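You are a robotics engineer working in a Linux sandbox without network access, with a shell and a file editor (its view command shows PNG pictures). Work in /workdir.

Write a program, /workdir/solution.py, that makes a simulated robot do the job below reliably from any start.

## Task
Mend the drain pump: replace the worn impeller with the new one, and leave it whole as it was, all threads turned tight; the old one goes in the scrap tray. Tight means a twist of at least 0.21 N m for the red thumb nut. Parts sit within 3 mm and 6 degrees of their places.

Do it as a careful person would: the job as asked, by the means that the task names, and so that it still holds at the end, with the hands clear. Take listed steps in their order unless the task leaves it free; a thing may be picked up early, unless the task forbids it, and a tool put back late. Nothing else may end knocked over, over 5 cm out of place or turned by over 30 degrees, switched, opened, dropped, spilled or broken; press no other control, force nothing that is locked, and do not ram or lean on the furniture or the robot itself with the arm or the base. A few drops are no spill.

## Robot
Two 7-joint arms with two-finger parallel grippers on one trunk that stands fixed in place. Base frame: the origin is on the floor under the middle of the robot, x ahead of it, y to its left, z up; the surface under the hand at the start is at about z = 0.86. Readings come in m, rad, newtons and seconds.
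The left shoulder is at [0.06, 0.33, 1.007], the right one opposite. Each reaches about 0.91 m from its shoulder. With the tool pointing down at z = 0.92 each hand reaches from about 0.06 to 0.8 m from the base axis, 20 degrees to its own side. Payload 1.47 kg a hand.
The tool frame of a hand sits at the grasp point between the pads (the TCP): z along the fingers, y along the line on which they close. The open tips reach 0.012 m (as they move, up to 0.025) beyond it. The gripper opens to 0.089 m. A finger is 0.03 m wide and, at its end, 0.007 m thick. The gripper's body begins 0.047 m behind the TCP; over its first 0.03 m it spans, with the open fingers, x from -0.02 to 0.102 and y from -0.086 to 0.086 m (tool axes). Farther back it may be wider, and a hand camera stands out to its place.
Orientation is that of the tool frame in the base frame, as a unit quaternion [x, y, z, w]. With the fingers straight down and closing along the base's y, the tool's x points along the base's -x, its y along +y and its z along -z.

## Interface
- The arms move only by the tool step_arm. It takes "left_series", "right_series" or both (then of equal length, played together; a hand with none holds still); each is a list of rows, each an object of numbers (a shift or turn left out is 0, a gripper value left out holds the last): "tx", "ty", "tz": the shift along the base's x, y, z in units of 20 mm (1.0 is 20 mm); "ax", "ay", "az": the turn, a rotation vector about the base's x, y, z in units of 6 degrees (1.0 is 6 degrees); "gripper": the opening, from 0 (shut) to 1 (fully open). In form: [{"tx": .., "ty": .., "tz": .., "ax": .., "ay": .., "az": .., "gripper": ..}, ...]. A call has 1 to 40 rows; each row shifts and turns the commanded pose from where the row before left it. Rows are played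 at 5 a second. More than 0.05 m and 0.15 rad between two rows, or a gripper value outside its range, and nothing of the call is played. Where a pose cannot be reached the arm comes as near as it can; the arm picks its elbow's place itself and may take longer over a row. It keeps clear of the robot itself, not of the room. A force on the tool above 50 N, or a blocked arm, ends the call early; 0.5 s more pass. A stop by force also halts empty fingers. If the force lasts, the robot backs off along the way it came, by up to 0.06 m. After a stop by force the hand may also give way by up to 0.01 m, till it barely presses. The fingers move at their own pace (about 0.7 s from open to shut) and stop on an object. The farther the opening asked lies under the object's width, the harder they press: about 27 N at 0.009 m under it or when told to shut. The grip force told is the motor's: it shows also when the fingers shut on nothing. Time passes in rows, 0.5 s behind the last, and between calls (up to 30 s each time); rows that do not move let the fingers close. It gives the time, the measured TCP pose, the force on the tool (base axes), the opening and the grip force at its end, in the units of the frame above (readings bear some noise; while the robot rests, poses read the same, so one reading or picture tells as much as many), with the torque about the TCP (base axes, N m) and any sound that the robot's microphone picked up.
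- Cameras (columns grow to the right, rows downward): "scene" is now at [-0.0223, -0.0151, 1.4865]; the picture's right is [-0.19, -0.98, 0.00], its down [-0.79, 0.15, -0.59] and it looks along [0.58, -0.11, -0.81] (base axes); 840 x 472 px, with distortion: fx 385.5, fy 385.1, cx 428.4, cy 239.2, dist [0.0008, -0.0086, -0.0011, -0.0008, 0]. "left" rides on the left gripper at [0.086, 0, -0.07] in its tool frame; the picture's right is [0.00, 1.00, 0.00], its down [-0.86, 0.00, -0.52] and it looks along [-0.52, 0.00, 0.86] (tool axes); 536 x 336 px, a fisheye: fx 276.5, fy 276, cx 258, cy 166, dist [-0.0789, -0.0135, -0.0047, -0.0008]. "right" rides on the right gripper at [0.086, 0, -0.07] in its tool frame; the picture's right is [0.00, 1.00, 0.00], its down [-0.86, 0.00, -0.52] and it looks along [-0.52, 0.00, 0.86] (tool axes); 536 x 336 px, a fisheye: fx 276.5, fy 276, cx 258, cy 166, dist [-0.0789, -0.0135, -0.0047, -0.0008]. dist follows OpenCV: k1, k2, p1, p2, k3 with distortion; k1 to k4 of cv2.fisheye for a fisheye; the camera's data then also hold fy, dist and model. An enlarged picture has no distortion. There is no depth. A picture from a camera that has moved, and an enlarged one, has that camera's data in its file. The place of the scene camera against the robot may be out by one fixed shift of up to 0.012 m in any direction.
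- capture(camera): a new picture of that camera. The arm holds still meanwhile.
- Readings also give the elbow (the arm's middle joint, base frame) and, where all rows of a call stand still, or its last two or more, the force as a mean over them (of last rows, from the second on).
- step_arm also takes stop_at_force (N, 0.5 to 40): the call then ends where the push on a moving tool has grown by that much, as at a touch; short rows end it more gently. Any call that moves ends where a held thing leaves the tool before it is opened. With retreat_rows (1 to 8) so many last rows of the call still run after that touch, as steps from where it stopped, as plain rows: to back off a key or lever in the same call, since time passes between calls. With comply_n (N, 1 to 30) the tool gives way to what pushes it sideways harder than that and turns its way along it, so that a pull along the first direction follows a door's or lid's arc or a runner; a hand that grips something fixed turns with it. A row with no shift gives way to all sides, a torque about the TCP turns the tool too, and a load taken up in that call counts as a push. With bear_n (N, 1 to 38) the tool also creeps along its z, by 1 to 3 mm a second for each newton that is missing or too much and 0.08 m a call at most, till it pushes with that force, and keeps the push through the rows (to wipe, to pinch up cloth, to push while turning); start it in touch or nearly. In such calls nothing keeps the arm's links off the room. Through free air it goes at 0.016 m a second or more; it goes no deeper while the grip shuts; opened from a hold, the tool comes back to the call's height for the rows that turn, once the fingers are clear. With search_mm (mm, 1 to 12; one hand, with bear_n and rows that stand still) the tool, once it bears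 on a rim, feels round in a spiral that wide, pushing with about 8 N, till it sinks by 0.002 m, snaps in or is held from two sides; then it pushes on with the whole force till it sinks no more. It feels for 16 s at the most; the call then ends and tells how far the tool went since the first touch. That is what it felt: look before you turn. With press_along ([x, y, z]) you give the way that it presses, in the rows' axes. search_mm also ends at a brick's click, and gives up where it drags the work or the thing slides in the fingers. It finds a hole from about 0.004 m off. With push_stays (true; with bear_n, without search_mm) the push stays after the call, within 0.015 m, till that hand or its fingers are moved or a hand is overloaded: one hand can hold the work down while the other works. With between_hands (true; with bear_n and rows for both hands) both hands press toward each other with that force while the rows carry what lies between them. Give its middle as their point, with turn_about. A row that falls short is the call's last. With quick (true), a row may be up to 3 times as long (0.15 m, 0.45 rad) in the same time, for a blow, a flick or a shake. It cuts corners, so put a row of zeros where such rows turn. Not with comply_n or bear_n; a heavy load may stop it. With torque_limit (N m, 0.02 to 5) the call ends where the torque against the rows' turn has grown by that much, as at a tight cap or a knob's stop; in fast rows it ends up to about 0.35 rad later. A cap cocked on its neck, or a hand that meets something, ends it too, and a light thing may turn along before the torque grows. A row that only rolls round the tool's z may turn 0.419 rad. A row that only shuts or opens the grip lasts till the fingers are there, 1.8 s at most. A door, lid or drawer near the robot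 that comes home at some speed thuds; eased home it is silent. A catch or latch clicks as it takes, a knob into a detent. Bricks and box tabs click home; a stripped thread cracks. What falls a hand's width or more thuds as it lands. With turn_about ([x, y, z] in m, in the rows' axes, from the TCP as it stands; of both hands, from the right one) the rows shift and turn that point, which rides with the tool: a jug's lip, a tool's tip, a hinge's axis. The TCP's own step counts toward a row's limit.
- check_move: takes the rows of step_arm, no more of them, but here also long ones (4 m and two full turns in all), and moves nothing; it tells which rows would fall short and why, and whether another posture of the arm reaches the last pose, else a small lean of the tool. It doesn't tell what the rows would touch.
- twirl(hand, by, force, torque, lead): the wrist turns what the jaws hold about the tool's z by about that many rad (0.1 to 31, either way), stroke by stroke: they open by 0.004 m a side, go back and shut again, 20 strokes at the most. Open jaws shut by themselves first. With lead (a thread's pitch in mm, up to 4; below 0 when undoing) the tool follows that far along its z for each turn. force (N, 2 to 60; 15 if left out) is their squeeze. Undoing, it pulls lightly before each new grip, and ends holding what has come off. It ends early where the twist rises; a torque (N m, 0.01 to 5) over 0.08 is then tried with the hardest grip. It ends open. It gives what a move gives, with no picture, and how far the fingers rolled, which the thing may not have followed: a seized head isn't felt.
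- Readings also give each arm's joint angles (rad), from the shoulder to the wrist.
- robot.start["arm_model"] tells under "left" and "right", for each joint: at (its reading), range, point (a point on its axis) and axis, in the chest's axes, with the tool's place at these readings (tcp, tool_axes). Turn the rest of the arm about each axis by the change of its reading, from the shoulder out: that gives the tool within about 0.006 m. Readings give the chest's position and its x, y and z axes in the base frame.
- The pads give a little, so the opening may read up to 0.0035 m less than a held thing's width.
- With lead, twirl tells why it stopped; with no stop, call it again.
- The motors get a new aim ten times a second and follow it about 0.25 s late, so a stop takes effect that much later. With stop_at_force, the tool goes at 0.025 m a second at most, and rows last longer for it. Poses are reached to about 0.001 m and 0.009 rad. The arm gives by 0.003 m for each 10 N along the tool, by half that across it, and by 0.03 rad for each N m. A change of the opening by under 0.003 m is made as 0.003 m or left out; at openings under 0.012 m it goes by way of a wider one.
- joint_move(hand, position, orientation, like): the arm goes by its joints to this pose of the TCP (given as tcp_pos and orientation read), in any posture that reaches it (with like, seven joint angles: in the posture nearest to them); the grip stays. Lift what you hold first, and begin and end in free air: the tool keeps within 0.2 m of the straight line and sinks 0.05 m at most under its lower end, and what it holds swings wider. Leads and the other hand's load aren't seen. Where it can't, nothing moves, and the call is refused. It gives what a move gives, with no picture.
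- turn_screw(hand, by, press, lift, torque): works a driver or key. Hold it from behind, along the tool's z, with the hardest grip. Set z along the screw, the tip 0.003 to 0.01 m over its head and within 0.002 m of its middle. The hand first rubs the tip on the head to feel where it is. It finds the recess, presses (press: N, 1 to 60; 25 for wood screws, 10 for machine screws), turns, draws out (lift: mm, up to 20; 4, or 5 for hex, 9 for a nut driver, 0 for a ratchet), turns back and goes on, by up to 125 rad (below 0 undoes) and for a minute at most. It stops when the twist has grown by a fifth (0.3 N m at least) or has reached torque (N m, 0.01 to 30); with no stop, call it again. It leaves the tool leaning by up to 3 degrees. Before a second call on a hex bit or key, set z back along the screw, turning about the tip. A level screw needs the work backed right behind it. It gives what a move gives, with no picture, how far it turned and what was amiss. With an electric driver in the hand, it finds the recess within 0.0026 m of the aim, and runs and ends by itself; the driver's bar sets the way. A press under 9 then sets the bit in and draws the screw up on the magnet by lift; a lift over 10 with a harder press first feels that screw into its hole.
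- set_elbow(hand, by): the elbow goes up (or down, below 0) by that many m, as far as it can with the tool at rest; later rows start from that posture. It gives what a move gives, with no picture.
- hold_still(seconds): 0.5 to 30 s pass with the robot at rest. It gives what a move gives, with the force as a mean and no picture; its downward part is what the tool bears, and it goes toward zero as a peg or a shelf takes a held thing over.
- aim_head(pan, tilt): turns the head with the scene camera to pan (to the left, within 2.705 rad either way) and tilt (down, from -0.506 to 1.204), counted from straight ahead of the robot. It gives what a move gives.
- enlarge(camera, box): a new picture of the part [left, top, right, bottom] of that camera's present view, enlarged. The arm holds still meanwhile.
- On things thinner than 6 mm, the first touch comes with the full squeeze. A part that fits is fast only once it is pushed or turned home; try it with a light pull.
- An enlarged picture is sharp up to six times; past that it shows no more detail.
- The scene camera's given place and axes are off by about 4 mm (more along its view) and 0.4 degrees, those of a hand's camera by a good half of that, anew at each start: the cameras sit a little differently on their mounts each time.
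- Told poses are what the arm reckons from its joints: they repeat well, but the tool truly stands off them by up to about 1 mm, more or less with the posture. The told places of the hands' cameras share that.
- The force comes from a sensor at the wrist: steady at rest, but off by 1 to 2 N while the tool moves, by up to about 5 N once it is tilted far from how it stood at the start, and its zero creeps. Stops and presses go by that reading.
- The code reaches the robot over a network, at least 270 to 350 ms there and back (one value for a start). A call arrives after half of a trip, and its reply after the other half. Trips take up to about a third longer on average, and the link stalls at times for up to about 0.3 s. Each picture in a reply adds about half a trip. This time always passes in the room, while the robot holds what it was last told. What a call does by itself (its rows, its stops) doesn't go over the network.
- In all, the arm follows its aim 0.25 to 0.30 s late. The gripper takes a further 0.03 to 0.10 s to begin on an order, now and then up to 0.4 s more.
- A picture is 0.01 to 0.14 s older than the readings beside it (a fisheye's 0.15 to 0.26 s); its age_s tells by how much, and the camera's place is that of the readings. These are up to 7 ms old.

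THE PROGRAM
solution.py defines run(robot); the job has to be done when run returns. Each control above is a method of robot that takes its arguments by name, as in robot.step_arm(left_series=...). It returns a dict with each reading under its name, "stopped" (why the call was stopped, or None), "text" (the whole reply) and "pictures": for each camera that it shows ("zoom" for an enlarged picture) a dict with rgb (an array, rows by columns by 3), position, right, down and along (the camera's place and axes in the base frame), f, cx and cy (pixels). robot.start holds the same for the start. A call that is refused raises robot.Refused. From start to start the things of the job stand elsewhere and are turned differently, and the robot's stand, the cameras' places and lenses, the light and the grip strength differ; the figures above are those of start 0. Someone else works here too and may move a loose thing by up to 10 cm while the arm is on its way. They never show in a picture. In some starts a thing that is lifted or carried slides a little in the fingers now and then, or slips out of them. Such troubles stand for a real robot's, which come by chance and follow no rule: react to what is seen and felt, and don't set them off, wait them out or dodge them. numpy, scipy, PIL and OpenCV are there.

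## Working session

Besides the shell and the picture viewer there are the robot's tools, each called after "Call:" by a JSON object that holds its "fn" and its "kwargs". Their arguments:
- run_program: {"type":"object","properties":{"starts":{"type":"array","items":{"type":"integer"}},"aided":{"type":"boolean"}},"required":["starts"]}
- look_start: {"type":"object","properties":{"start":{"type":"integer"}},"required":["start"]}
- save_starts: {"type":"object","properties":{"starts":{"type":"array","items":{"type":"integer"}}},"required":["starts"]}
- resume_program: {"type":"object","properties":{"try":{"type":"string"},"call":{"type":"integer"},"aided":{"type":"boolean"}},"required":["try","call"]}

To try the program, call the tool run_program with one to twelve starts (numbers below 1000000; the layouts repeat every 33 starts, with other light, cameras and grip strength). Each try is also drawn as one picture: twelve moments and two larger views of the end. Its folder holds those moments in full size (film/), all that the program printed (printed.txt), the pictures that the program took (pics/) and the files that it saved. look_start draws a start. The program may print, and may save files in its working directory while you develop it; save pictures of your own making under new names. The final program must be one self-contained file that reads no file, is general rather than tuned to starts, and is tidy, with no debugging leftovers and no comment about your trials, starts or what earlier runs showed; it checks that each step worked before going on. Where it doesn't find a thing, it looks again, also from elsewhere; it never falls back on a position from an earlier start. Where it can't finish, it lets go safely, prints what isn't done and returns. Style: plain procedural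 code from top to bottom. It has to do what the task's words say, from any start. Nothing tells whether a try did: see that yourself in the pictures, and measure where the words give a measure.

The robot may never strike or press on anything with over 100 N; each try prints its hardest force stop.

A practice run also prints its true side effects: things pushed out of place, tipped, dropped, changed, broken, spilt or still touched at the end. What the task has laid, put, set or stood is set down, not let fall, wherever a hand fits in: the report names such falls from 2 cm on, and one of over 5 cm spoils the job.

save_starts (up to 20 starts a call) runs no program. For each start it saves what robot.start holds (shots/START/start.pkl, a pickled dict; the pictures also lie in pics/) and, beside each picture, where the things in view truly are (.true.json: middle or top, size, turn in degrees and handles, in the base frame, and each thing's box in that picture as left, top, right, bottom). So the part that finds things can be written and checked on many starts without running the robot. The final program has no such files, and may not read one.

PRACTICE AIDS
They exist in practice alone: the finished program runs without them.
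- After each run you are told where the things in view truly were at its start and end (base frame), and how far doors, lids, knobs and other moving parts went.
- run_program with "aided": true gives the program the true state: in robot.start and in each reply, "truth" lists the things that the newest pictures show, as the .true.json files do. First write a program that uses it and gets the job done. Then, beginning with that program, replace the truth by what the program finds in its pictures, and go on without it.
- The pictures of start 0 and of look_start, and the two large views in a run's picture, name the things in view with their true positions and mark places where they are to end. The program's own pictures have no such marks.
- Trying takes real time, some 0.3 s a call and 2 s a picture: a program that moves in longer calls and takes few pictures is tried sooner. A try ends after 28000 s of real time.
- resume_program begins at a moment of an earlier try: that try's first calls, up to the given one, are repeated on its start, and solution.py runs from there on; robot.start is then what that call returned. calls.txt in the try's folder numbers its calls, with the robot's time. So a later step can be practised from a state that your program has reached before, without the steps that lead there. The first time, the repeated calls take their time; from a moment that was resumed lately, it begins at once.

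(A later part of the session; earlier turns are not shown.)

```bash
cd /workdir; cat dev/p5_motion.py dev/p6_space.py
```

```text
# ---------------------------------------------------------------- moving the arms

def tool_pose(job, hand):
    now = job['now']
    return frame(now[hand + '_tcp_pos'], Rotation.from_quat(now[hand + '_orientation']).as_rotvec())


def force(job, hand):
    return np.array(job['now'][hand + '_contact_force'], float)


def gap(job, hand):
    return job['now'][hand + '_finger_gap']


def pointing_down(xy, z, yaw):
    """The tool with its fingers straight down and its camera on the side that yaw names."""
    return upright(xy, z, yaw) @ np.diag([1.0, -1, -1, 1])


def slanted(yaw, slant):
    """The tool at the origin, with its camera on the side that yaw names and raised by the slant."""
    return pointing_down([0, 0], 0, yaw) @ frame([0, 0, 0], [0, slant, 0])


def lifted(pose, height):
    return frame([0, 0, height]) @ pose


def over(pose, z, yaw=None, back=0.0):
    """The tool pointing down over a pose, at its yaw or another, drawn back from the camera's side."""
    yaw = yaw_of(pose) if yaw is None else yaw
    return pointing_down(pose[:2, 3] - back * heading(yaw), z, yaw)


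def way_up(pose, z):
    """The poses by which the tool rises to at least this height, and only there turns to point down."""
    z = max(z, pose[2, 3])
    return [lifted(pose, z - pose[2, 3]), over(pose, z)]


def bearing(hand, xy):
    return math.atan2(xy[1] - SHOULDER[hand][1], xy[0] - SHOULDER[hand][0])


def twist(hand, pose):
    """How far the wrist is rolled from its middle at this pose of the tool."""
    return wrap(yaw_of(pose) - bearing(hand, pose[:2, 3]))


def spare_reach(hand, xy, z):
    """How far within its reach the tool is when it points down there; xy may be an array of places."""
    out = np.linalg.norm(np.asarray(xy) - SHOULDER[hand][:2], axis=-1)
    return np.minimum(0.628 - np.hypot(out - 0.076, z + WRIST - SHOULDER[hand][2]), out - 0.2)


def reaches(hand, xy, z):
    return spare_reach(hand, xy, z) > 0


def drawn_in(hand, pose):
    """A pose of the tool, drawn toward the shoulder if it is out of reach."""
    shifts = -np.arange(0, 0.2, 0.005)[:, None] * heading(bearing(hand, pose[:2, 3]))
    return upright(shifts[reaches(hand, pose[:2, 3] + shifts, pose[2, 3]).argmax()], 0) @ pose


def row(shift=(0, 0, 0), turn=(0, 0, 0)):
    values = np.append(np.array(shift) / 0.02, np.degrees(turn) / 6)
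    return dict(zip(('tx', 'ty', 'tz', 'ax', 'ay', 'az'), map(float, values)))


def rows_between(hand, start, end, stride, pace=0.145):
    """Rows from one pose to another that turn the wrist the way round it can go."""
    spin = twist(hand, end) - twist(hand, start) + bearing(hand, end[:2, 3]) - bearing(hand, start[:2, 3])
    lean = Rotation.from_matrix(end[:3, :3] @ (upright([0, 0], 0, spin) @ start)[:3, :3].T).as_rotvec()
    shift = end[:3, 3] - start[:3, 3]
    count = max(1, math.ceil(np.linalg.norm(shift) / stride), math.ceil((abs(spin) + np.linalg.norm(lean)) / pace))
    turns = [Rotation.from_rotvec(lean * k / count) * Rotation.from_rotvec([0, 0, spin * k / count])
             for k in range(count + 1)]
    return [row(shift / count, (after * before.inv()).as_rotvec()) for before, after in zip(turns, turns[1:])]


def play(job, hand, rows, **options):
    """Plays rows and keeps track of the commanded pose. Returns why they were stopped, if they were."""
    for first in range(0, len(rows), 40):
        job['now'] = job['robot'].step_arm(**{hand + '_series': rows[first:first + 40]}, **options)
        if job['now']['stopped']:
            break
    aim = job['aim'][hand].copy()
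    for r in rows:
        aim[:3, :3] = Rotation.from_rotvec(np.radians([6 * r['ax'], 6 * r['ay'], 6 * r['az']])).as_matrix() @ aim[:3, :3]
        aim[:3, 3] += [0.02 * r['tx'], 0.02 * r['ty'], 0.02 * r['tz']]
    gave_way = job['now']['stopped'] or 'bear_n' in options
    job['aim'][hand] = tool_pose(job, hand) if gave_way else aim
    trace(job, hand, len(rows), options)  #D
    return job['now']['stopped']


def fingers_to(opening):
    return dict(row(), gripper=opening / 0.089)


def allow_for_sag(job, hand):
    """Draws the commanded pose, as it is noted, toward the measured one: the next move makes up for the rest."""
    aim, now = job['aim'][hand], tool_pose(job, hand)
    miss = np.linalg.inv(aim) @ now
    job['aim'][hand] = aim @ frame(0.6 * miss[:3, 3], 0.5 * Rotation.from_matrix(miss[:3, :3]).as_rotvec())


def move(job, hand, *poses, stride=0.04, opening=None, **options):
    rows = []
    for start, end in zip((job['aim'][hand],) + poses, poses):
        rows += rows_between(hand, start, end, stride)
    if opening is not None:
        rows[0]['gripper'] = opening / 0.089
    stopped = play(job, hand, rows, **options)
    allow_for_sag(job, hand)
    return stopped


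def held_at(job):
    return tool_pose(job, job['held']['hand']) @ job['held']['grip']


def lose(job, name, at):
    """Notes that a part has to be looked for, round the pose where it was last known."""
    job['held'] = None
    job['at'][name] = upright(at[:2, 3], TABLE, yaw_of(at))
    job['fitted'].pop(name, None)
    job['lost'].add(name)


def check_hold(job):
    if job['held'] and not holds(job, job['held']['hand'], job['held']['part']):
        name = job['held']['name']
        lose(job, name, held_at(job))
        raise RuntimeError(f'the {name} slipped out of the fingers')


def holds(job, hand, part):
    return abs(gap(job, hand) - part['width'] + 0.0005) < 0.004


def can_get_to(job, hand, pose):
    """Whether the arm can come down to a pose from above it."""
    way = [job['aim'][hand], over(pose, TRAVEL), lifted(pose, TRAVEL - 0.04 - pose[2, 3]), pose]
    rows = [r for start, end in zip(way, way[1:]) for r in rows_between(hand, start, end, 0.06, 0.3)]
    return 'fall short' not in job['robot'].check_move(**{hand + '_series': rows})['text']


def go(job, hand, *poses, **options):
    """A move through free air that has to arrive, as near as the arm reaches."""
    poses = [drawn_in(hand, pose) for pose in poses]
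    for _ in range(3):
        stopped = move(job, hand, *poses, **options)
        check_hold(job)
        miss = np.linalg.norm(tool_pose(job, hand)[:3, 3] - poses[-1][:3, 3])
        if stopped or not 0.003 < miss < 0.02:
            break
        poses = poses[-1:]
    if miss > 0.005:
        job['aim'][hand] = tool_pose(job, hand)
        raise RuntimeError(f'the {hand} hand did not get where it should')


def travel(job, hand, pose, **options):
    """Up to a safe height, across, and down to a pose; a long way down it feels for what may have come to stand there."""
    way = [job['aim'][hand], pose]
    if np.linalg.norm(way[0][:2, 3] - pose[:2, 3]) > 0.02 or abs(wrap(yaw_of(way[0]) - yaw_of(pose))) > 0.2:
        height = carry_height(job['held']['name']) if job['held'] else TRAVEL
        way[1:1] = [lifted(p, height - p[2, 3]) for p in way if p[2, 3] < height - 0.002]
    options['stride'] = 0.03 if job['held'] else 0.04
    depth = min(way[-2][2, 3], TRAVEL - 0.04) - pose[2, 3]
    if depth > 0.03:
        go(job, hand, *way[1:-1], lifted(pose, depth), **options)
        go(job, hand, pose, stride=0.005, stop_at_force=8)
    else:
        go(job, hand, *way[1:], **options)


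def settle(job, hand, pose, tolerance=0.0006):
    """Trims the command till the tool is measured at the pose, unless it bears on something."""
    for _ in range(4):
        miss = (pose - tool_pose(job, hand))[:3, 3]
        if max(np.linalg.norm(miss[:2]), abs(miss[2]) / 2) < tolerance or np.linalg.norm(force(job, hand)) > 7:
            return
        move(job, hand, pose)


def stand_aside(job, hand):
    """Takes an empty hand up and out of the way, along the worktop's front."""
    if job['working'] == hand:
        aim = job['aim'][hand]
        aim = lifted(aim, max(0, TRAVEL - aim[2, 3]))
        go(job, hand, aim, doorway(hand, aim[:2, 3]))
        job['working'] = None
    go(job, hand, pointing_down(ASIDE[hand], HIGH + 0.05, bearing(hand, ASIDE[hand])))


def doorway(hand, xy):
    """Where a hand passes between its place aside and its work at xy, clear of all that stands tall."""
    place = [0.27, np.clip(xy[1], SHOULDER[hand][1] - 0.43, SHOULDER[hand][1] + 0.43)]
    return pointing_down(place, HIGH, bearing(hand, place))


def use(job, hand, xy):
    """Makes this hand the one over the worktop, near xy."""
    if job['working'] != hand:
        if job['working']:
            stand_aside(job, job['working'])
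        go(job, hand, doorway(hand, xy))
        job['working'] = hand


# ---------------------------------------------------------------- room on the worktop

def map_worktop(job, view):
    """From a scene picture: each cell's distance from all that is not bare worktop, from clutter and from tall things."""
    places = [at[:2, 3] for at in job['at'].values()]
    round_things = np.any([cells_within(xy, 0.13) & ~cells_within(xy, 0.085) for xy in places], 0)
    wood, brightness = wood_colour(view, GRID, round_things)
    wood &= brightness > ndimage.median_filter(brightness, 11) - 0.3
    pump = job['at']['pump'][:2, 3]
    shares = wood[:, abs(GRID[0, :, 1] - pump[1] - 0.1) < 0.4].mean(1)
    job['front'] = GRID[(shares < 0.08) & (GRID[:, 0, 0] < pump[0]), 0, 0].max(initial=GRID[0, 0, 0])
    wood &= GRID[..., 0] > job['front']
    if not wood.any():
        raise RuntimeError('the worktop is not to be seen')
    labels = ndimage.label(wood)[0]
    wood = labels == np.bincount(labels[wood]).argmax()
    labels = ndimage.label(~wood, np.ones((3, 3)))[0]
    wood |= np.bincount(labels.ravel())[labels] < 3
    on_top = GRID[..., 0] > job['front'] + 0.028
    known = hidden(GRID.reshape(-1, 3), view['pose'][:3, 3], pump_part(job)['shape'], job['at']['pump'])
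    known = ndimage.binary_dilation(known.reshape(wood.shape), iterations=4)
    job['behind the pump'] = known & on_top
    for name in loose_things(job):
        known |= cells_within(job['at'][name][:2, 3], 0.08)
    clutter = ~wood & on_top & ~known
    job['bare'] = distances_from(~(wood & on_top))
    job['clutter'] = distances_from(clutter)
    job['tall'] = distances_from(ndimage.binary_opening(clutter, np.ones((9, 9))))


def cells_within(xy, radius):
    return np.linalg.norm(GRID[..., :2] - xy, axis=2) < radius


def distances_from(cells):
    return ndimage.distance_transform_edt(~cells) * CELL if cells.any() else np.ones(cells.shape)


def on_map(chart, xy):
    cells = np.round((np.asarray(xy) - GRID[0, 0, :2]) / CELL).astype(int)
    cells = np.clip(cells, 0, np.array(chart.shape) - 1)
    return chart[cells[..., 0], cells[..., 1]]


def rule_out(job, xy):
    job['bare'] = np.minimum(job['bare'], distances_from(cells_within(xy, 0.01)))


def loose_things(job):
    """The known things that lie about: not the pump, nor what is in it, in a hand or lost."""
    held = job['held']['name'] if job['held'] else None
    return [name for name in job['at'] if name not in ('pump', held, *job['fitted'], *job['lost'])]


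def obstacles(job):
    """The known things as upright cylinders: middle, radius and top."""
    pump = job['at']['pump']
    discs = [(pump[:2, 3], 0.062, TABLE + 0.154), (pump[:2, 3], 0.013, TABLE + 0.154)]
    for side in (-1, 1):
        discs.append((apply(pump, [side * STUD, 0, 0])[:2], 0.004, TABLE + 0.148))
        discs += [(apply(pump, [side * 0.055, y, 0])[:2], 0.035, TABLE + 0.006) for y in (-0.03, 0.03)]
    for name in loose_things(job):
        discs.append((job['at'][name][:2, 3], PARTS[name]['radius'], job['at'][name][2, 3] + PARTS[name]['height']))
    return discs


def room_at(job, points, height, xy):
    """How far some points, at their heights, keep from things, other than those that stand at xy."""
    room = np.where(height < TALL, on_map(job['tall'], points) - 0.01, 1.0)
    room = np.where(height < TABLE + 0.055, np.minimum(room, on_map(job['clutter'], points) + 0.004), room)
    for middle, radius, top in obstacles(job):
        apart = np.maximum(np.linalg.norm(points - middle, axis=-1) - radius, 2 * (height - top))
        room = np.where(np.linalg.norm(xy - middle, axis=-1) > radius, np.minimum(room, apart), room)
    return room


def gripper_points(opening):
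    """Points on the outside of the fingers and the camera, in the tool's frame."""
    half = opening / 2
    return np.array([(x, side * y, z) for side in (-1, 1) for x, y, z in (
        (-0.016, half + 0.01, 0.025), (0.016, half + 0.01, 0.025), (0, half + 0.01, 0.025),
        (-0.016, half + 0.036, -0.012), (0.016, half + 0.036, -0.012), (0, half + 0.036, -0.012),
        (-0.02, half + 0.052, -0.04), (0.02, half + 0.052, -0.04), (0, half + 0.052, -0.04), (-0.04, 0.02, -0.045),
        (0.06, 0.025, -0.045), (0.08, 0.025, -0.045), (0.104, 0.022, -0.045))])


def clearance(job, xy, z, yaws, opening):
    """For each place and yaw, how far the gripper keeps from things when it points down there."""
    points = np.array([apply(pointing_down([0, 0], z, yaw), gripper_points(opening)) for yaw in yaws])
    xy = np.asarray(xy)[..., None, None, :]
    return room_at(job, xy + points[..., :2], points[..., 2], xy).min(-1)


def arm_room(job, hand, xy, z):
    """For each place of the tool, how far the wrist and the forearm, which rises toward the shoulder, keep from things."""
    back = SHOULDER[hand][:2] - xy
    back /= np.linalg.norm(back, axis=-1, keepdims=True)
    return np.min([room_at(job, xy + along * back, z + 0.19 + 0.3 * max(0, along - 0.09), SHOULDER[hand][:2]) - 0.05 - 0.1 * along
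                   for along in np.arange(0, 0.3, 0.03)], 0)


def slant_room(job, hand, xy, pose, opening):
    """How much room and reach the arm has with its tool in any pose, which is given from the place or places xy."""
    body = np.array([point for z in (-100, -150, -200) for point in ring(48, z)]) / 1000
    points, wrist = apply(pose, np.vstack([gripper_points(opening), body])), apply(pose, [0, 0, -WRIST]) - [0, 0, WRIST]
    out = xy - SHOULDER[hand][:2]
    roll = wrap(yaw_of(pose) - np.arctan2(out[..., 1], out[..., 0]))
    return np.min([room_at(job, xy[..., None, :] + points[:, :2], points[:, 2], xy[..., None, :]).min(-1),
                   arm_room(job, hand, xy + wrist[:2], wrist[2]), spare_reach(hand, xy + wrist[:2], wrist[2]), 2.3 - abs(roll)], 0)


def choose_yaw(job, hand, xy, z, opening, prefer, period=0.0):
    """The hand's yaw, in steps of a period, that has room for the gripper or else the most, and is near the one preferred."""
    yaws = prefer + np.arange(-math.pi, math.pi - 1e-6, period or math.pi / 18)
    yaws = yaws[abs(wrap(yaws - bearing(hand, xy))) < 2.2]
    room = clearance(job, xy, z, yaws, opening)
    return yaws[(np.minimum(room, 0.018) - 0.002 * abs(yaws - prefer)).argmax()]


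def free_arc(job, name):
    """The widest range of yaws through which the right hand can roll at a nut."""
    seat = seat_of(job, name)[:3, 3]
    yaws = bearing('right', seat) + np.linspace(-2.3, 2.3, 47)
    room = clearance(job, seat[:2], seat[2] + PARTS[name]['hold'], yaws, PARTS[name]['opening'])
    labels = ndimage.label(room > min(0.012, np.median(room) - 1e-4))[0]
    arc = yaws[labels == np.bincount(labels[labels > 0]).argmax()]
    if len(arc) < 6 or np.median(room) < -0.005:
        raise RuntimeError('there is no room to turn the nut')
    return arc[0], arc[-1]


def carry_height(name):
    """The TCP's height at which a part in the hand clears the studs."""
    return max(TRAVEL, TABLE + 0.17 + PARTS[name]['hold'])


def footprint(name):
    """The radius of bare worktop that a part and the fingers round it need."""
    return min(max(PARTS[name]['radius'], 0.028), 0.05)


def hand_for(job, name, wanted='right'):
    """The wanted hand, if it reaches a thing, or else the one that comes nearer."""
    xy = job['at'][name][:2, 3]
    return wanted if reaches(wanted, xy, TRAVEL + 0.01) else max(SHOULDER, key=lambda hand: spare_reach(hand, xy, TRAVEL))


def room_for(job, name, places):
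    """At each place, how much room a part and the gripper would have. Some parts have to suit both hands."""
    part = PARTS[name]
    room = np.minimum(on_map(job['bare'], places) - footprint(name), on_map(job['tall'], places) - part['radius'] - 0.005)
    for middle, radius, top in obstacles(job):
        own = max(footprint(name), part['radius'] * (top > TABLE + 0.013))
        room = np.minimum(room, np.linalg.norm(places - middle, axis=1) - radius - own)
    for hand in SHOULDER if 'impeller' in name or job['working'] == 'left' else ['right']:
        yaws = bearing(hand, job['at']['pump'][:2, 3]) + np.linspace(-1.6, 1.6, 9)
        room = np.minimum(room, clearance(job, places, TABLE + part['hold'], yaws, part['opening']).max(1) + 0.004)
        room = np.minimum(room, spare_reach(hand, places, carry_height(name) + 0.005))
        room = np.minimum(room, arm_room(job, hand, places, TABLE + part['hold']))
    for share in (0.25, 0.5, 0.75):
        on_the_way = places + share * (job['at']['pump'][:2, 3] - places)
        room = np.minimum(room, on_map(job['tall'], on_the_way) - max(part['radius'], 0.04))
    return room


def remoteness(job, places):
    """How far places are from the pump; those near the worktop's front edge count as farther."""
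    return np.linalg.norm(places - job['at']['pump'][:2, 3], axis=1) + 2 * np.maximum(0, job['front'] + 0.1 - places[:, 0])


def choose_spot(job, name):
    """A bare place for a part near the pump that leaves places for the parts still to come out."""
    later = []
    if 'worn impeller' in job['fitted']:
        later = [other for other in NUTS + ('cover', 'strainer') if other in job['fitted']]
        later += ['worn impeller'] * ('left' in (hand_for(job, 'tray'), hand_for(job, 'new impeller')))
    places = GRID[::2, ::2, :2].reshape(-1, 2)
    places = places[(on_map(job['bare'], places) > 0.025) & (np.linalg.norm(places - job['at']['pump'][:2, 3], axis=1) < 0.36)]
    cost = remoteness(job, places)
    rooms = {other: room_for(job, other, places) for other in [name] + later}
    chance = np.random.default_rng(0)
    for names in (sorted(rooms, key=lambda other: -PARTS[other]['radius']), [name]):
        for margin in (0.021, 0.017, 0.013, 0.009, 0.006, 0.003):
            for trial in range(100):
                spots = {}
                for part in names:
                    free = rooms[part] > margin
                    for other, spot in spots.items():
                        first, second = sorted((part, other), key=list(rooms).index)
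                        apart = PARTS[first]['radius'] + max(PARTS[second]['radius'], 0.028)
                        free &= np.linalg.norm(places - spot, axis=1) > apart + margin
                    if not free.any():
                        break
                    spots[part] = places[free][(cost + places @ chance.normal(0, trial / 20, 2))[free].argmin()]
                else:
                    log('spots', margin, trial, {n: np.round(p, 3).tolist() for n, p in spots.items()})  #D
                    job['plan'] = spots  #D
                    return spots[name]
    if rooms[name].max(initial=-1) < -0.012:
        raise RuntimeError(f'there is no free place for the {name}')
    return places[rooms[name].argmax()]
```

```bash
cd /workdir; cat dev/p7_look.py
```

```text
# ---------------------------------------------------------------- looking

def seat_of(job, name, height=0.0):
    return job['at']['pump'] @ frame(np.add(PARTS[name]['seat'], [0, 0, height]))


def pump_part(job, without=None):
    """How the pump looks with the parts that are now in it."""
    fitted = {name: height for name, height in job['fitted'].items() if name != without}
    shape = list(MOTOR)
    for name, height in fitted.items():
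        x, _, z = PARTS[name]['seat']
        if 'cover' not in job['fitted'] or name == 'cover' or name in NUTS:
            shape += raised(IMPELLER if 'impeller' in name else PARTS[name]['shape'], z + height, x)
    part = dict(PARTS['pump'], shape=shape)
    if all(name in fitted for name in NUTS):
        part.update(colour='red', probes=ring(8, 142, -1000 * STUD) + ring(8, 142, 1000 * STUD))
    return part


def part_of(job, name):
    return pump_part(job) if name == 'pump' else PARTS[name]


def hand_view(job, hand, point=None, size=None):
    """A picture from a hand's camera: enlarged round a point, or else whole."""
    robot, camera = job['robot'], job['camera'][hand]
    if point is None:
        view = make_view(robot.capture(camera=hand)['pictures'][hand])
    else:
        lens = dict(camera['lens'], pose=tool_pose(job, hand) @ camera['mount'])
        middle = project(lens, point)
        half = min(167, lens['f'] * size / 2 / np.linalg.norm(point - lens['pose'][:3, 3]))
        left, top = np.clip(middle - half, 0, np.array(lens['rgb'].shape[1::-1]) - 2 * half)
        corners = [int(left), int(top), int(left + 2 * half), int(top + 2 * half)]
        view = make_view(robot.enlarge(camera=hand, box=corners)['pictures']['zoom'])
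    view['tool'] = view['told'] @ np.linalg.inv(camera['mount'])
    view['pose'] = moved(view['told'], camera['error'])
    view['blockers'] = [(fingers(gap(job, hand)), view['tool'])]
    if job['held']:
        view['blockers'].append((PARTS[job['held']['name']]['shape'], view['tool'] @ job['held']['grip']))
    return view


def scene_view(job):
    view = make_view(job['robot'].capture(camera='scene')['pictures']['scene'])
    view['pose'] = frame(job['scene shift']) @ view['told']
    return view


def colour_round(view, name, pose, colour):
    """The share of a ring round a part that has this colour."""
    around = pose[:3, 3] + np.array(ring(1000 * PARTS[name]['radius'] + 7, 0)) / 1000
    return sample(colour_mask(view, colour), project(view, around)).mean()


def support(view, name, pose):
    """The height that a part stands at: on the worktop, or on the floor of the dish or the tray."""
    coloured = colour_round(view, name, pose, 'red') + colour_round(view, name, pose, 'blue') > 0.45
    return TABLE + 0.004 * (coloured and name not in ('pump', 'tray'))


def other_parts(job, name):
    """Where the things stand that might be taken for this part, or have been."""
    places = [job['at'][other] for other in loose_things(job) if other not in (name, 'tray') and name != 'tray']
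    places += [seat_of(job, other) for other in NUTS if name in NUTS and other in job['fitted']]
    return [place[:2, 3] for place in places + job['mistaken']]


def glance(job, hand, name, radius=0.025):
    """Looks from where the hand is for a thing near its known place, and notes its pose if it is there."""
    part, guess = part_of(job, name), job['at'][name]
    middle = [0, 0, 0.7 * part['height']]
    view = hand_view(job, hand, apply(guess, middle), 2 * part['radius'] + 1.5 * radius + 0.01)
    swing = 0.15 if name in ('pump', 'cover') else math.pi
    sag = 0.001 if job['camera'][hand]['error'].any() else 0.004
    pose, share = search(view, part, guess, radius, swing, 0.0015 if radius < 0.03 else 0.002, sag, other_parts(job, name))
    if share > 0.4 and abs(support(view, name, pose) - guess[2, 3]) > 0.003:
        guess = upright(pose[:2, 3], support(view, name, pose), yaw_of(pose))
        pose, share = search(view, part, guess, 0.006, swing, 0.0015, sag)
    if name == 'pump' and share < GOOD_FIT:  # a part may sit askew on the motor
        motor = dict(part, shape=MOTOR + [dict(p, edges='') for p in part['shape'][len(MOTOR):]])
        pose, share = search(view, motor, guess, radius, swing, 0.0015, sag)
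        share -= 0.2
        log('DROP motor alone', round(share, 2))  #D
    record(job, 'glance', name, view, part['shape'], pose, share)  #D
    if share < GOOD_FIT:
        return False
    job['at'][name] = frame((apply(pose, middle) - apply(guess, middle)) * [1, 1, 0]) @ turned_to(guess, yaw_of(pose))
    job['view'] = view
    return True


def scan(job, view, name, middle, radius, step):
    """Searches a wide picture for a thing. Returns its likeliest place, as an upright pose, and the share that fits."""
    unknown = upright(middle, TABLE + 0.004 * ('impeller' in name), bearing('right', middle) - math.pi / 2)
    part, guess, taken = part_of(job, name), job['at'].get(name, unknown).copy(), other_parts(job, name)
    guess[:2, 3] = middle
    fits = [search(view, part, guess, radius, math.pi, step, 0.002, taken)]
    if name in job['lost']:
        pose, share = search_tumbled([view], part, middle, [TABLE], shifts_round(middle, radius, step, taken), taken)
        record(job, 'scan', name, view, as_it_lies(part, pose)['shape'], pose, share)  #D
        pose = frame(apply(pose, [0, 0, part['height'] / 2]))
        fits.append((pose, share - 0.25 * colour_round(view, name, pose, 'red')))  # the tray's rim looks like a nut's
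    pose, share = best_of(fits)
    record(job, 'scan', name, view, part['shape'], pose, share)  #D
    guess[:3, 3] = *pose[:2, 3], guess[2, 3] if name == 'pump' else support(view, name, pose)
    return turned_to(guess, yaw_of(pose)), share


def viewpoint_near(job, hand, xy, turn, back, z):
    """A pose for looking at a place that is in reach and clear of tall things, if there is one."""
    home = bearing(hand, xy)
    places = xy - back * heading(home + turn) - np.arange(0, 0.3, 0.02)[:, None] * heading(home)
    places = places[reaches(hand, places, z) & (on_map(job['tall'], places) > 0.06)]
    return pointing_down(places[0], z, home + turn) if len(places) else None


def hunt(job, hand, name):
    """Finds a thing that is not where it was: from several sides with the hand's camera, then with the head's."""
    middle, fits = job['at'][name][:2, 3], []
    use(job, hand, middle)
    for turn, back in ((0, 0.03), (2.0, 0.03), (-2.0, 0.03), (1.0, -0.08), (-1.0, -0.08)):
        pose = viewpoint_near(job, hand, middle, turn, back, TRAVEL + 0.05)
        if pose is not None and best_of(fits)[1] < SURE_FIT:
            travel(job, hand, pose)
            fits.append(scan(job, hand_view(job, hand, np.append(middle, TABLE + 0.02), 0.45), name, middle, 0.2, 0.003))
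    if not job['held'] and best_of(fits)[1] < SURE_FIT:
        stand_aside(job, hand)
        fits.append(scan(job, scene_view(job), name, (0.5, 0), 0.45, 0.004))
    pose, share = best_of(fits)
    if share < GOOD_FIT:
        raise RuntimeError(f'the {name} is not to be found')
    job['at'][name] = pose


def find_fallen(job, hand, name, middle, radius, floors):
    """Looks from three sides, widely and then closely, for a part that may lie anyhow. Notes its pose if it is there."""
    part, taken, yaw = PARTS[name], other_parts(job, name), yaw_of(job['at'][name])
    if 'impeller' in name:
        part = dict(part, shape=IMPELLER, period=0)
    use(job, hand, middle)
    for back in (0.02, -0.04):
        views = []
        for turn in (-1.6, 0, 1.6) if back > 0 else (1.6, 0, -1.6):
            pose = viewpoint_near(job, hand, middle, turn, back, TRAVEL + 0.015)
            if pose is not None:
                travel(job, hand, pose, opening=0.07)
                point = np.append(middle, np.mean(floors) + part['height'] / 2)
                views.append(hand_view(job, hand, point, 2 * (radius + part['radius']) + 0.01))
                views[-1]['blockers'].append((pump_part(job)['shape'], job['at']['pump']))
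        guesses = [upright(middle, z, yaw + turn) for z in floors for turn in (np.linspace(-0.3, 0.3, 7) if part['period'] else [0])]
        shifts = shifts_round(middle, radius, 0.003, taken)
        standing = best_of(search_aslant(views, part, leaning_poses(part, guesses), shifts, taken))
        lying = search_tumbled(views, part, middle, floors, shifts, taken)
        pose, share = lying if lying[1] > standing[1] + 0.06 else standing
        for view in views: record(job, 'fallen', name, view, as_it_lies(part, pose)['shape'], pose, share)  #D
        log('DROP fits', round(standing[1], 2), round(lying[1], 2), round(math.degrees(tumble_of(pose))))  #D
        if share < GOOD_FIT:
            return False
        middle, radius, yaw = apply(pose, [0, 0, part['height'] / 2])[:2], 0.02, yaw_of(pose)
    job['at'][name] = pose
    return True


def track_down(job, name):
    """Finds a lost part, on the pump or anywhere on the worktop."""
    last, pump = job['at'][name], job['at']['pump'][:2, 3]
    on_pump = seat_of(job, name)[2, 3] + np.arange(0.003, PARTS[name]['entry'] + 0.012, 0.008)
    near_pump = np.linalg.norm(last[:2, 3] - pump) < 0.13
    if not (near_pump and find_fallen(job, 'right', name, pump, 0.07 if name in NUTS else 0.03, on_pump)
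            or find_fallen(job, hand_for(job, name), name, last[:2, 3], 0.1, [TABLE + 0.002])):
        hunt(job, hand_for(job, name), name)
        if not find_fallen(job, hand_for(job, name), name, job['at'][name][:2, 3], 0.06, [TABLE + 0.002]):
            job['mistaken'].append(job['at'][name])
            job['at'][name] = last
            raise RuntimeError(f'the {name} is not where it seems to be')
    job['mistaken'].clear()


def survey(job):
    """Finds the pump, the tray and the new impeller with the head's camera, and maps the worktop."""
    fits = {'pump': [], 'tray': [], 'new impeller': []}
    for pan, tilt in (job['head'], (-0.3, 0.85), (0.3, 0.85), (0, 0.85)):
        job['robot'].aim_head(pan=pan, tilt=tilt)
        view = scene_view(job)
        for name in fits:
            fits[name].append(scan(job, view, name, (0.5, 0), 0.42, 0.004))
        if all(best_of(found)[1] > SURE_FIT - 0.08 for found in fits.values()):
            break
    for name in fits:
        pose, share = best_of(fits[name])
        if share < GOOD_FIT:
            raise RuntimeError(f'the {name} is not to be found')
        job['at'][name] = pose
    map_worktop(job, view)
    return view


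def calibrate(job):
    """Measures how the right hand's camera sits, from views of the whole pump."""
    hand = 'right'
    for _ in range(3):
        use(job, hand, job['at']['pump'][:2, 3])
        views = []
        for turn, back in ((0, 0.03), (-1.9, 0.0), (-0.9, 0.04), (0.9, 0.0), (1.9, 0.03)):
            middle = job['at']['pump'][:2, 3]
            yaw = bearing(hand, middle) + turn
            travel(job, hand, pointing_down(middle - back * heading(yaw), TRAVEL, yaw), opening=0.06)
            if turn:
                views.append(hand_view(job, hand, apply(job['at']['pump'], [0, 0, 0.11]), 0.17))
            elif glance(job, hand, 'pump', 0.045):
                views.append(job['view'])
            else:
                hunt(job, hand, 'pump')
                break
        else:
            error, pose, share = fit_mount(views, pump_part(job)['shape'], job['at']['pump'])
            log('mount', np.round(error * 1000, 2), np.round(pose[:3, 3], 4), np.round(pose[:2, 2], 4), share)  #D
            for view in views: record(job, 'mount', 'pump', view, pump_part(job)['shape'], pose, share)  #D
            if share > 0.65:
                job['camera'][hand]['error'], job['at']['pump'] = error, pose
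                log('pump yaw', round(math.degrees(yaw_of(job['at']['pump']))), [t['yaw'] for t in DBG['truth'] if 'motor' in t['name']])  #D
                return
    raise RuntimeError('the pump could not be measured')


def find(job, hand, name, viewpoint, opening=None):
    """Takes the hand to the pose that viewpoint gives for a thing, and finds the thing's exact pose from there."""
    for _ in range(4):
        before = job['at'][name]
        if hand_for(job, name, hand) != hand and not reaches(hand, before[:2, 3], TRAVEL - 0.015):
            raise RuntimeError(f'the {name} is out of reach of the {hand} hand')
        use(job, hand, before[:2, 3])
        travel(job, hand, viewpoint(), opening=opening)
        if not glance(job, hand, name):
            hunt(job, hand, name)
        elif np.linalg.norm(job['at'][name][:2, 3] - before[:2, 3]) < 0.02:
            return
    raise RuntimeError(f'the {name} is not where it seems to be')


def inspect(job, name):
    """Looks at a part in the pump, from other sides if need be. Returns its height over its seat, if it is seen."""
    part = PARTS[name]
    for turn in (0, -1.0, 1.0):
        find(job, 'right', 'pump', lambda: over(seat_of(job, name), TRAVEL - 0.015, yaw_of(job['at']['pump']) + part['side'] + turn, 0.01),
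             part['opening'])
        view = dict(job['view'], blockers=job['view']['blockers'] + [(pump_part(job, name)['shape'], job['at']['pump'])])
        shape = IMPELLER if 'impeller' in name else part['shape']
        poses = [seat_of(job, name, height) for height in np.arange(0, part['entry'], 0.003)]
        pose, share = best_of(fit_pose([view], shape, p, p, [0.0003, 0.0003, 0.002, 0.005, 0.005, 0.005]) for p in poses)
        record(job, 'inspect', name, view, shape, pose, share)  #D
        if share > 0.6:
            height = (np.linalg.inv(seat_of(job, name)) @ pose)[2, 3]
            log('height', name, round(height * 1000, 1))  #D
            if abs(height - job['fitted'][name]) > 0.0015:
                job['fitted'][name] = max(0.0, height)
            return height
    return None


def view_worktop(job, hand, cells):
    """Of some cells, those where the hand's camera shows wood, and those where it shows something unknown."""
    view = hand_view(job, hand)
    seen = in_picture(view, project(view, GRID[cells]))
    known = [(PARTS[name]['shape'], job['at'][name]) for name in loose_things(job)]
    for shape, pose in view['blockers'] + known + [(pump_part(job)['shape'], job['at']['pump'])]:
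        seen &= ~hidden(GRID[cells], view['pose'][:3, 3], shape, pose)
    wood, covered = np.zeros((2,) + cells.shape, bool)
    wood[cells] = seen & wood_colour(view, GRID[cells], seen & (job['bare'][cells] > 0))[0]
    covered[cells] = seen & ~wood[cells]
    return wood, covered


def look_behind_pump(job):
    """Adds to the map the bare worktop that the pump hides from the head."""
    middle = job['at']['pump'][:2, 3]
    travel(job, 'right', pointing_down(middle, TRAVEL + 0.03, 1.2))
    wood = view_worktop(job, 'right', cells_within(middle, 0.25))[0]
    job['bare'] = distances_from((job['bare'] == 0) & ~(wood & job['behind the pump']))


def is_bare(job, hand, xy, radius):
    """Whether the hand's camera shows bare worktop round xy. What it shows instead goes on the map."""
    covered = view_worktop(job, hand, cells_within(xy, 0.13))[1]
    room = distances_from(ndimage.binary_opening(covered, np.ones((5, 5))))
    log('bare', round(float(on_map(room, xy)), 3), round(float(on_map(job['bare'], xy)), 3), radius)  #D
    if on_map(room, xy) > radius - 0.005:
        return True
    job['bare'] = np.minimum(job['bare'], room)
    return False


def measure_hold(job):
    """Measures how the held part sits in the fingers, in which it may have turned or slid."""
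    held = job['held']
    part, hand = PARTS[held['name']], held['hand']
    view = hand_view(job, hand, apply(held_at(job), [0, 0, 0.5 * part['height']]), 2 * part['radius'] + 0.035)
    view['blockers'] = view['blockers'][:1]
    pads, before = view['tool'] @ frame([0, 0, 0.018]), view['tool'] @ held['grip']
    turned = [before @ upright([0, 0], 0, 0.075 * k) for k in (sorted(range(-7, 8), key=abs) if part['period'] else [0])]
    spin = 0.04 if part['period'] else 1e-5
    firm, loose = [0.002, 0.002, 0.0005, 0.003, 0.003, spin], [0.003, 0.002, 0.003, 0.01, 0.1, spin]
    pose, share = best_of(fit_pose([view], part['shape'], frame(x * pads[:3, 0]) @ p, pads, firm, (0.003, 0.002, 0.001, 0.0006))
                          for p in turned for x in (0, -0.003, 0.003))
    record(job, 'hold', held['name'], view, part['shape'], pose, share)  #D
    fits = [fit_pose([view], part['shape'], pose, pads, loose)]
    if fits[0][1] < 0.75:
        poses = [pads @ frame([0, 0, 0], [0, pitch, 0]) @ np.linalg.inv(pads) @ p
                 for pitch in np.linspace(-0.45, 0.45, 19) for p in turned]
        shifts = np.array([[x, 0, z] for x in np.arange(-8, 9) for z in np.arange(-4, 23)]) / 1000 @ pads[:3, :3].T
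        fits += [fit_pose([view], part['shape'], p, pads, loose) for p in likely_poses(view, part, poses, shifts, 0.0015)]
    slid, slid_share = best_of(fits)
    if slid_share > share + 0.04:
        pose, share = slid, slid_share
        record(job, 'slid', held['name'], view, part['shape'], slid, slid_share)  #D
    if share > 0.45:
        held['grip'] = np.linalg.inv(view['tool']) @ pose
```

```bash
cd /workdir; sed -n 1,360p dev/p8_job.py
```

```text
# ---------------------------------------------------------------- taking and placing

def grasp_pose(job, hand, name):
    """Where the tool takes hold of a part, in the pump or outside it."""
    part = PARTS[name]
    at = seat_of(job, name, job['fitted'][name]) if name in job['fitted'] else job['at'][name]
    pads = apply(at, [0, 0, part['hold'] - 0.018])
    xy, z = pads[:2], pads[2] + 0.018 + 0.02 * max(0.0, tilt_of(at) - 0.03)
    if not reaches(hand, xy, z + 0.03):
        raise RuntimeError(f'the {name} is out of reach')
    if tilt_of(at) > 0.1:
        prefer = bearing(hand, xy) + wrap(math.atan2(at[1, 2], at[0, 2]) - bearing(hand, xy), math.pi)
    elif name in job['fitted'] or name == 'cover':
        prefer = yaw_of(at) + part['side']
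    else:
        prefer = yaw_of(at) + job['sides'].get(name, bearing(hand, xy) - yaw_of(at))
    return pointing_down(xy, z, choose_yaw(job, hand, xy, z, part['opening'], prefer))


def reach_down(job, hand, pose, opening):
    """Lowers open fingers round a part, feeling the last of the way. The pose counts as blocked until they are there."""
    job['blocked'].append(pose)
    travel(job, hand, lifted(pose, 0.024), opening=opening)
    if move(job, hand, pose, stride=0.005, stop_at_force=6):
        if tool_pose(job, hand)[2, 3] > pose[2, 3] + 0.0025:
            raise RuntimeError('the fingers met something on their way down')
        pose = lifted(pose, 0.002)
    job['blocked'].pop()
    settle(job, hand, pose)


def close_on(job, hand, name, at, part=None):
    part = part or PARTS[name]
    play(job, hand, [fingers_to(part['width'] - 0.011), row()])
    if not holds(job, hand, part):
        raise RuntimeError(f'the fingers missed the {name}')
    job['held'] = dict(hand=hand, name=name, part=part, grip=np.linalg.inv(tool_pose(job, hand)) @ at)
    job['at'][name] = at
    job['sides'][name] = yaw_of(tool_pose(job, hand)) - yaw_of(at)


def release(job, hand, name):
    part = job['held']['part'] if job['held'] else PARTS[name]
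    play(job, hand, [fingers_to(part['opening']), row()])
    job['held'] = None
    go(job, hand, lifted(job['aim'][hand], 0.03), stride=0.015)


def is_awkward(job, hand, name):
    """Whether a part has fallen over, or stands where the hand cannot come straight down on it."""
    at = job['at'][name]
    hemmed_in = arm_room(job, hand, at[:2, 3], at[2, 3] + PARTS[name]['hold']) < -0.015
    log('arm room', name, round(float(arm_room(job, hand, at[:2, 3], at[2, 3] + PARTS[name]['hold'])), 3))  #D
    return tumble_of(at) > TUMBLED or hemmed_in or len(blocked_near(job, at)) > 1


def blocked_near(job, at):
    return [pose for pose in job['blocked'] if np.linalg.norm((pose - at)[:2, 3]) < 0.04]


def pick_up(job, hand, name):
    """Takes a part from the worktop, the dish or the tray."""
    opening = PARTS[name]['opening']
    find(job, hand, name, lambda: over(grasp_pose(job, hand, name), TRAVEL), opening)
    if is_awkward(job, hand, name):
        lose(job, name, job['at'][name])
        return recover(job, name)
    find(job, hand, name, lambda: lifted(grasp_pose(job, hand, name), 0.045), opening)
    reach_down(job, hand, grasp_pose(job, hand, name), opening)
    close_on(job, hand, name, job['at'][name])
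    go(job, hand, lifted(job['aim'][hand], 0.02), stride=0.01)


def placing_pose(job, foot, yaw):
    """The tool's pose, at about this yaw, that stands the held part on the frame foot as upright as it can."""
    grip = job['held']['grip']
    pose = turned_to(foot, yaw_of(pointing_down([0, 0], 0, yaw) @ grip)) @ np.linalg.inv(grip)
    excess = np.cross(pose[:3, 2], [0, 0, -1]) * (1 - LEAN / max(tilt_of(pose), LEAN))
    return frame(foot[:3, 3], excess) @ frame(-foot[:3, 3]) @ pose


def setting_pose(job, xy, floor):
    """A pose of the tool with room for standing the held part at xy."""
    hand, part = job['held']['hand'], PARTS[job['held']['name']]
    return pointing_down(xy, floor + part['hold'], choose_yaw(job, hand, xy, floor + part['hold'], part['opening'], bearing(hand, xy)))


def touch_down(job, pose):
    """Lowers the held part to a pose of the tool and a little beyond. Returns whether it touched."""
    hand = job['held']['hand']
    touched = (move(job, hand, lifted(pose, 0.006), stride=0.005, stop_at_force=4)
               or move(job, hand, lifted(pose, -0.008), stride=0.001, stop_at_force=3))
    check_hold(job)
    return touched


def set_down(job, xy, floor):
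    """Stands the held part on the worktop or in the tray."""
    hand, name = job['held']['hand'], job['held']['name']
    pose = setting_pose(job, xy, floor)
    travel(job, hand, lifted(pose, 0.04))
    measure_hold(job)
    pose = placing_pose(job, upright(xy, floor), yaw_of(pose))
    touched = touch_down(job, pose)
    at = held_at(job)
    log('set down', name, np.round(at[:3, 3], 4))  #D
    if not touched or at[2, 3] > floor + 0.008 + PARTS[name]['radius'] * tilt_of(at):
        rule_out(job, xy)
        raise RuntimeError(f'the {name} does not come to stand there')
    job['at'][name] = upright(at[:2, 3], floor, yaw_of(at))
    release(job, hand, name)


def put_aside(job):
    """Stands the held part on a bare spot of the worktop."""
    hand, name = job['held']['hand'], job['held']['name']
    for _ in range(3):
        xy = choose_spot(job, name)
        travel(job, hand, over(setting_pose(job, xy, TABLE), carry_height(name)))
        if is_bare(job, hand, xy, footprint(name)):
            return set_down(job, xy, TABLE)
    raise RuntimeError(f'there is no bare place for the {name}')


def fetch(job, hand, name):
    """Gets a part into this hand: by way of the worktop, if only the other one has it or reaches it."""
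    if not job['held']:
        pick_up(job, hand_for(job, name, hand), name)
    if job['held']['hand'] != hand:
        put_aside(job)
        pick_up(job, hand, name)


def take_out(job, name):
    """Lifts the cover, the strainer or an impeller out of the pump."""
    if inspect(job, name) is None:
        lose(job, name, seat_of(job, name))
        return recover(job, name)
    pose = grasp_pose(job, 'right', name)
    go(job, 'right', over(pose, TRAVEL - 0.015))
    reach_down(job, 'right', pose, PARTS[name]['opening'])
    close_on(job, 'right', name, seat_of(job, name, job['fitted'][name]))
    draw_out(job, 'right', name)


def draw_out(job, hand, name):
    """Lifts the held part clear of the pump, unless the pump comes along with it."""
    pose = job['aim'][hand]
    stopped = move(job, hand, lifted(pose, PARTS[name]['entry'] + 0.004), stride=0.003, stop_at_force=7)
    check_hold(job)
    if stopped:
        move(job, hand, pose, stride=0.002, stop_at_force=5)
        release(job, hand, name)
        if name not in job['fitted']:
            lose(job, name, job['at'][name])
        raise RuntimeError(f'the {name} does not come out')
    job['fitted'].pop(name, None)
    go(job, hand, *way_up(job['aim'][hand], carry_height(name)), stride=0.015)


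def seating_pose(job, name):
    """The tool's pose that puts the held part on its seat."""
    part, seat = PARTS[name], seat_of(job, name)
    xy, z = seat[:2, 3], seat[2, 3] + part['hold']
    side = yaw_of(pointing_down(xy, z, 0) @ job['held']['grip'])
    if name in NUTS:
        yaw = np.mean(free_arc(job, name))
    elif name == 'cover':
        yaw = yaw_of(seat) - side
    else:
        yaws = yaw_of(seat) - side + np.arange(0, 2 * math.pi, part['period'] or 2 * math.pi)
        prefer = min(yaws, key=lambda option: abs(wrap(option - yaw_of(seat) - part['side'])))
        yaw = choose_yaw(job, 'right', xy, z, part['opening'], prefer, part['period'])
    return placing_pose(job, seat, yaw)


def rub_in(job, push):
    """Circles the held part under a push, so that a lip that has caught drops in."""
    path = [min(0.0016, 0.0003 * k) * heading(k * math.pi / 4) for k in range(19)] + [np.zeros(2)]
    play(job, 'right', [row([*(b - a), 0]) for a, b in zip(path, path[1:])], bear_n=push)


def lower_into_pump(job, name, rest):
    """Lowers the held part until it rests at that height over its seat; if it catches, it feels its way or is aimed anew."""
    hand, part = 'right', PARTS[name]
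    for attempt in range(5):
        find(job, hand, 'pump', lambda: over(seating_pose(job, name), carry_height(name), back=0.03))
        measure_hold(job)
        if tilt_of(job['held']['grip']) > LEAN:
            put_aside(job)
            raise RuntimeError(f'the {name} has turned in the fingers')
        pose = seating_pose(job, name)
        above, goal = lifted(pose, part['entry'] + 0.003), pose[2, 3] + rest + SEATED + 0.0004 * attempt
        touched = move(job, hand, lifted(pose, carry_height(name) - pose[2, 3]), above, stride=0.005, stop_at_force=5)
        check_hold(job)
        if not touched:
            settle(job, hand, above, 0.0004)
            touched = move(job, hand, lifted(job['aim'][hand], rest - part['entry'] - 0.009), stride=0.002, stop_at_force=4)
            check_hold(job)
        log('lowered', name, attempt, round((tool_pose(job, hand)[2, 3] - pose[2, 3]) * 1000, 1))  #D
        if touched and goal < tool_pose(job, hand)[2, 3] < above[2, 3]:
            play(job, hand, [row()] * 3, bear_n=8 if name in NUTS else 11, search_mm=4)
            check_hold(job)
            log('searched', name, attempt, round((tool_pose(job, hand)[2, 3] - pose[2, 3]) * 1000, 1))  #D
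        if touched and name not in NUTS and tool_pose(job, hand)[2, 3] < pose[2, 3] + 0.012:
            rub_in(job, 8 + 2 * attempt)
            check_hold(job)
            log('rubbed', name, attempt, round((tool_pose(job, hand)[2, 3] - pose[2, 3]) * 1000, 1))  #D
        if touched and tool_pose(job, hand)[2, 3] < goal:
            return
        go(job, hand, lifted(job['aim'][hand], max(0.005, above[2, 3] - job['aim'][hand][2, 3])), stride=0.005)
    raise RuntimeError(f'the {name} does not go into its place')


def put_in(job, name):
    """Seats the new impeller, the strainer or the cover in the pump."""
    if job['fitted'].get(name, 0) > SEATED:
        take_out(job, name)
    if name not in job['fitted']:
        fetch(job, 'right', name)
        lower_into_pump(job, name, 0.0)
        job['fitted'][name] = 0.0
        release(job, 'right', name)
    height = inspect(job, name)
    if height is None or height > SEATED:
        job['fitted'][name] = height or 2 * SEATED
        raise RuntimeError(f'the {name} does not sit in its place')


# ---------------------------------------------------------------- lost and awkward parts

def slant_grasp(part, at, yaw, slant):
    """The tool's pose that takes a part with the lower corners of its pads."""
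    if 'waist' in part:
        point = apply(at, [0, 0, part['waist']])
        free = point[2] - lowest(part['shape'], at) - part.get('skirt', 0.002)
    else:
        point, free = apply(at, [0, 0, part['hold'] - 0.018]), 0.007
    tips, depth = 0.025 - 0.013 * (part['width'] / 0.089) ** 3, max(0.005, part['width'] / 6)
    excess = 0.015 * abs(math.sin(slant)) + depth * math.cos(slant) - free
    aside = np.clip(excess / math.sin(slant), -0.009, 0.009) if slant and excess > 0 else 0.0
    point[2] += max(0.0, excess - aside * math.sin(slant))
    return frame(point) @ slanted(yaw, slant) @ frame([aside, 0, depth - tips])


def righting_pose(part, grip):
    """The tool's pose that lays a held part on the worktop at the origin, as nearly upright as its slant allows."""
    pose = slanted(0, min(SLANTS, key=lambda slant: tumble_of(slanted(0, slant) @ grip) + 0.1 * abs(slant)))
    low = min(lowest(part['shape'], pose @ grip), apply(pose, gripper_points(0))[:, 2].min())
    return upright(-apply(pose @ grip, [0, 0, part['height'] / 2]), TABLE - low) @ pose


def ways_to_take(name, at):
    """The yaws at which the fingers hold a part as it lies, each with the part's facts for that grip."""
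    part, top = as_it_lies(PARTS[name], at), math.atan2(at[1, 2], at[0, 2])
    if tilt_of(at) < 0.1:
        return [(yaw, part) for yaw in np.radians(np.arange(0, 360, 15))]
    ways = [(top, part), (top + math.pi, part)]
    if name in NUTS and tilt_of(at) > 1.4:  # by its faces, and high enough to clear a rim that it has rolled against
        ways += [(top + turn, dict(part, width=0.016, opening=0.03, waist=0.008, skirt=0.0135)) for turn in (-math.pi / 2, math.pi / 2)]
    return ways


def first_in_reach(job, hand, options):
    """Of some options, each a merit, a pose of the tool and anything else, the best that the arm can get to."""
    for merit, pose, rest in sorted(options, key=lambda option: -option[0])[:12]:
        log('option', round(merit, 4), np.round(pose[:3, 3], 3), 'twist', round(math.degrees(twist(hand, pose))), 'slant', round(math.degrees(math.asin(pose[2, 0]))))  #D
        if merit > -0.06 and can_get_to(job, hand, pose):
            return pose, rest
    raise RuntimeError(f'there is no room for the {hand} hand')


def take_aslant(job, hand, name):
    """Takes an awkward part from a side that has room, if it can in such a way that it may be laid down more upright."""
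    at, options = job['at'][name], []
    for yaw, part in ways_to_take(name, at):
        for slant in SLANTS:
            pose = slant_grasp(part, at, yaw, slant)
            grip, points = np.linalg.inv(pose) @ at, apply(pose, gripper_points(part['opening']))
            room = slant_room(job, hand, at[:2, 3], upright(-at[:2, 3], 0) @ pose, part['opening'])
            rims = on_map(job['bare'], points[points[:, 2] < TABLE + 0.012, :2]).min(initial=0.006)
            laid = righting_pose(part, grip) @ grip
            flaws = 0.003 * max(0.15, tumble_of(laid)) + 0.1 * (lowest(part['shape'], laid) - TABLE) + 0.0002 * slant ** 2
            blocked = sum(np.linalg.norm((pose - other)[:3, :3]) < 0.6 for other in blocked_near(job, at))
            options.append((min(room, 0.004) + 0.01 * min(room, 0.03) + rims - flaws - 0.02 * blocked, pose, part))
    use(job, hand, at[:2, 3])
    pose, part = first_in_reach(job, hand, options)
    travel(job, hand, over(pose, max(TRAVEL, pose[2, 3] + 0.04)))
    reach_down(job, hand, pose, part['opening'])
    close_on(job, hand, name, at, part)
    draw_out(job, hand, name)


def laying_pose(job):
    """The tool's pose that lays the held part down as upright as it can, with room to take it again, and the place."""
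    hand, name, part, grip = (job['held'][key] for key in ('hand', 'name', 'part', 'grip'))
    places = GRID[::3, ::3, :2].reshape(-1, 2)
    places = places[on_map(job['bare'], places) > 0.02]
    room, options = room_for(job, name, places), []
    for yaw in np.radians(np.arange(0, 360, 15)):
        pose = upright([0, 0], 0, yaw) @ righting_pose(part, grip)
        at = pose @ grip
        merit = np.minimum(room, slant_room(job, hand, places, pose, part['opening']))
        if tumble_of(at) > TUMBLED:
            again = slant_grasp(as_it_lies(PARTS[name], at), at, math.atan2(-at[1, 2], -at[0, 2]), SLANTS[-1])
            merit = np.minimum(merit, slant_room(job, 'right', places, again, part['opening']))
        merit = np.minimum(merit, 0.03) - 0.03 * remoteness(job, places)
        options.append((merit.max(), upright(places[merit.argmax()], 0) @ pose, places[merit.argmax()]))
    return first_in_reach(job, hand, options)


def lay_down(job):
    """Lays an awkward part on a roomy spot of the worktop, where it has to be looked at anew."""
    hand, name = job['held']['hand'], job['held']['name']
    pose, xy = laying_pose(job)
    travel(job, hand, over(pose, carry_height(name)))
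    if not is_bare(job, hand, xy, footprint(name)):
        raise RuntimeError(f'the place for the {name} is not bare')
    travel(job, hand, lifted(pose, 0.025))
    touched = touch_down(job, pose)
    if not touched or tool_pose(job, hand)[2, 3] > pose[2, 3] + 0.012:
        rule_out(job, xy)
        raise RuntimeError(f'the {name} does not come to lie there')
    log('laid', name, np.round(held_at(job)[:3, 3], 4), round(math.degrees(tumble_of(held_at(job)))), round((tool_pose(job, hand)[2, 3] - pose[2, 3]) * 1000, 1))  #D
    job['at'][name] = upright(xy, TABLE, yaw_of(held_at(job)))
    release(job, hand, name)
    go(job, hand, *way_up(job['aim'][hand], TRAVEL))


def recover(job, name):
    """Finds a lost part and takes it again. If it is awkward, it is laid down anew till it no longer is."""
    for _ in range(6):
        if job['held']:
            lay_down(job)
        lose(job, name, job['at'][name])
        track_down(job, name)
        hand = hand_for(job, name)
        if not is_awkward(job, hand, name):
            break
        take_aslant(job, hand, name)
    else:
        raise RuntimeError(f'the {name} does not come to stand upright')
    offset = (np.linalg.inv(seat_of(job, name)) @ job['at'][name])[:3, 3]
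    if name in NUTS and np.linalg.norm(offset[:2]) < 0.004 and abs(offset[2]) < THREAD + 0.004:  # it has dropped onto its thread
        job['fitted'][name] = THREAD
        return job['lost'].discard(name)
    pose = grasp_pose(job, hand, name)
    use(job, hand, pose[:2, 3])
    go(job, hand, over(pose, max(TRAVEL, pose[2, 3] + 0.04)))
    reach_down(job, hand, pose, PARTS[name]['opening'])
    close_on(job, hand, name, job['at'][name])
    job['lost'].discard(name)
    draw_out(job, hand, name)


# ---------------------------------------------------------------- the thumb nuts

def roll_rows(angle, pace, lead=0.0):
```

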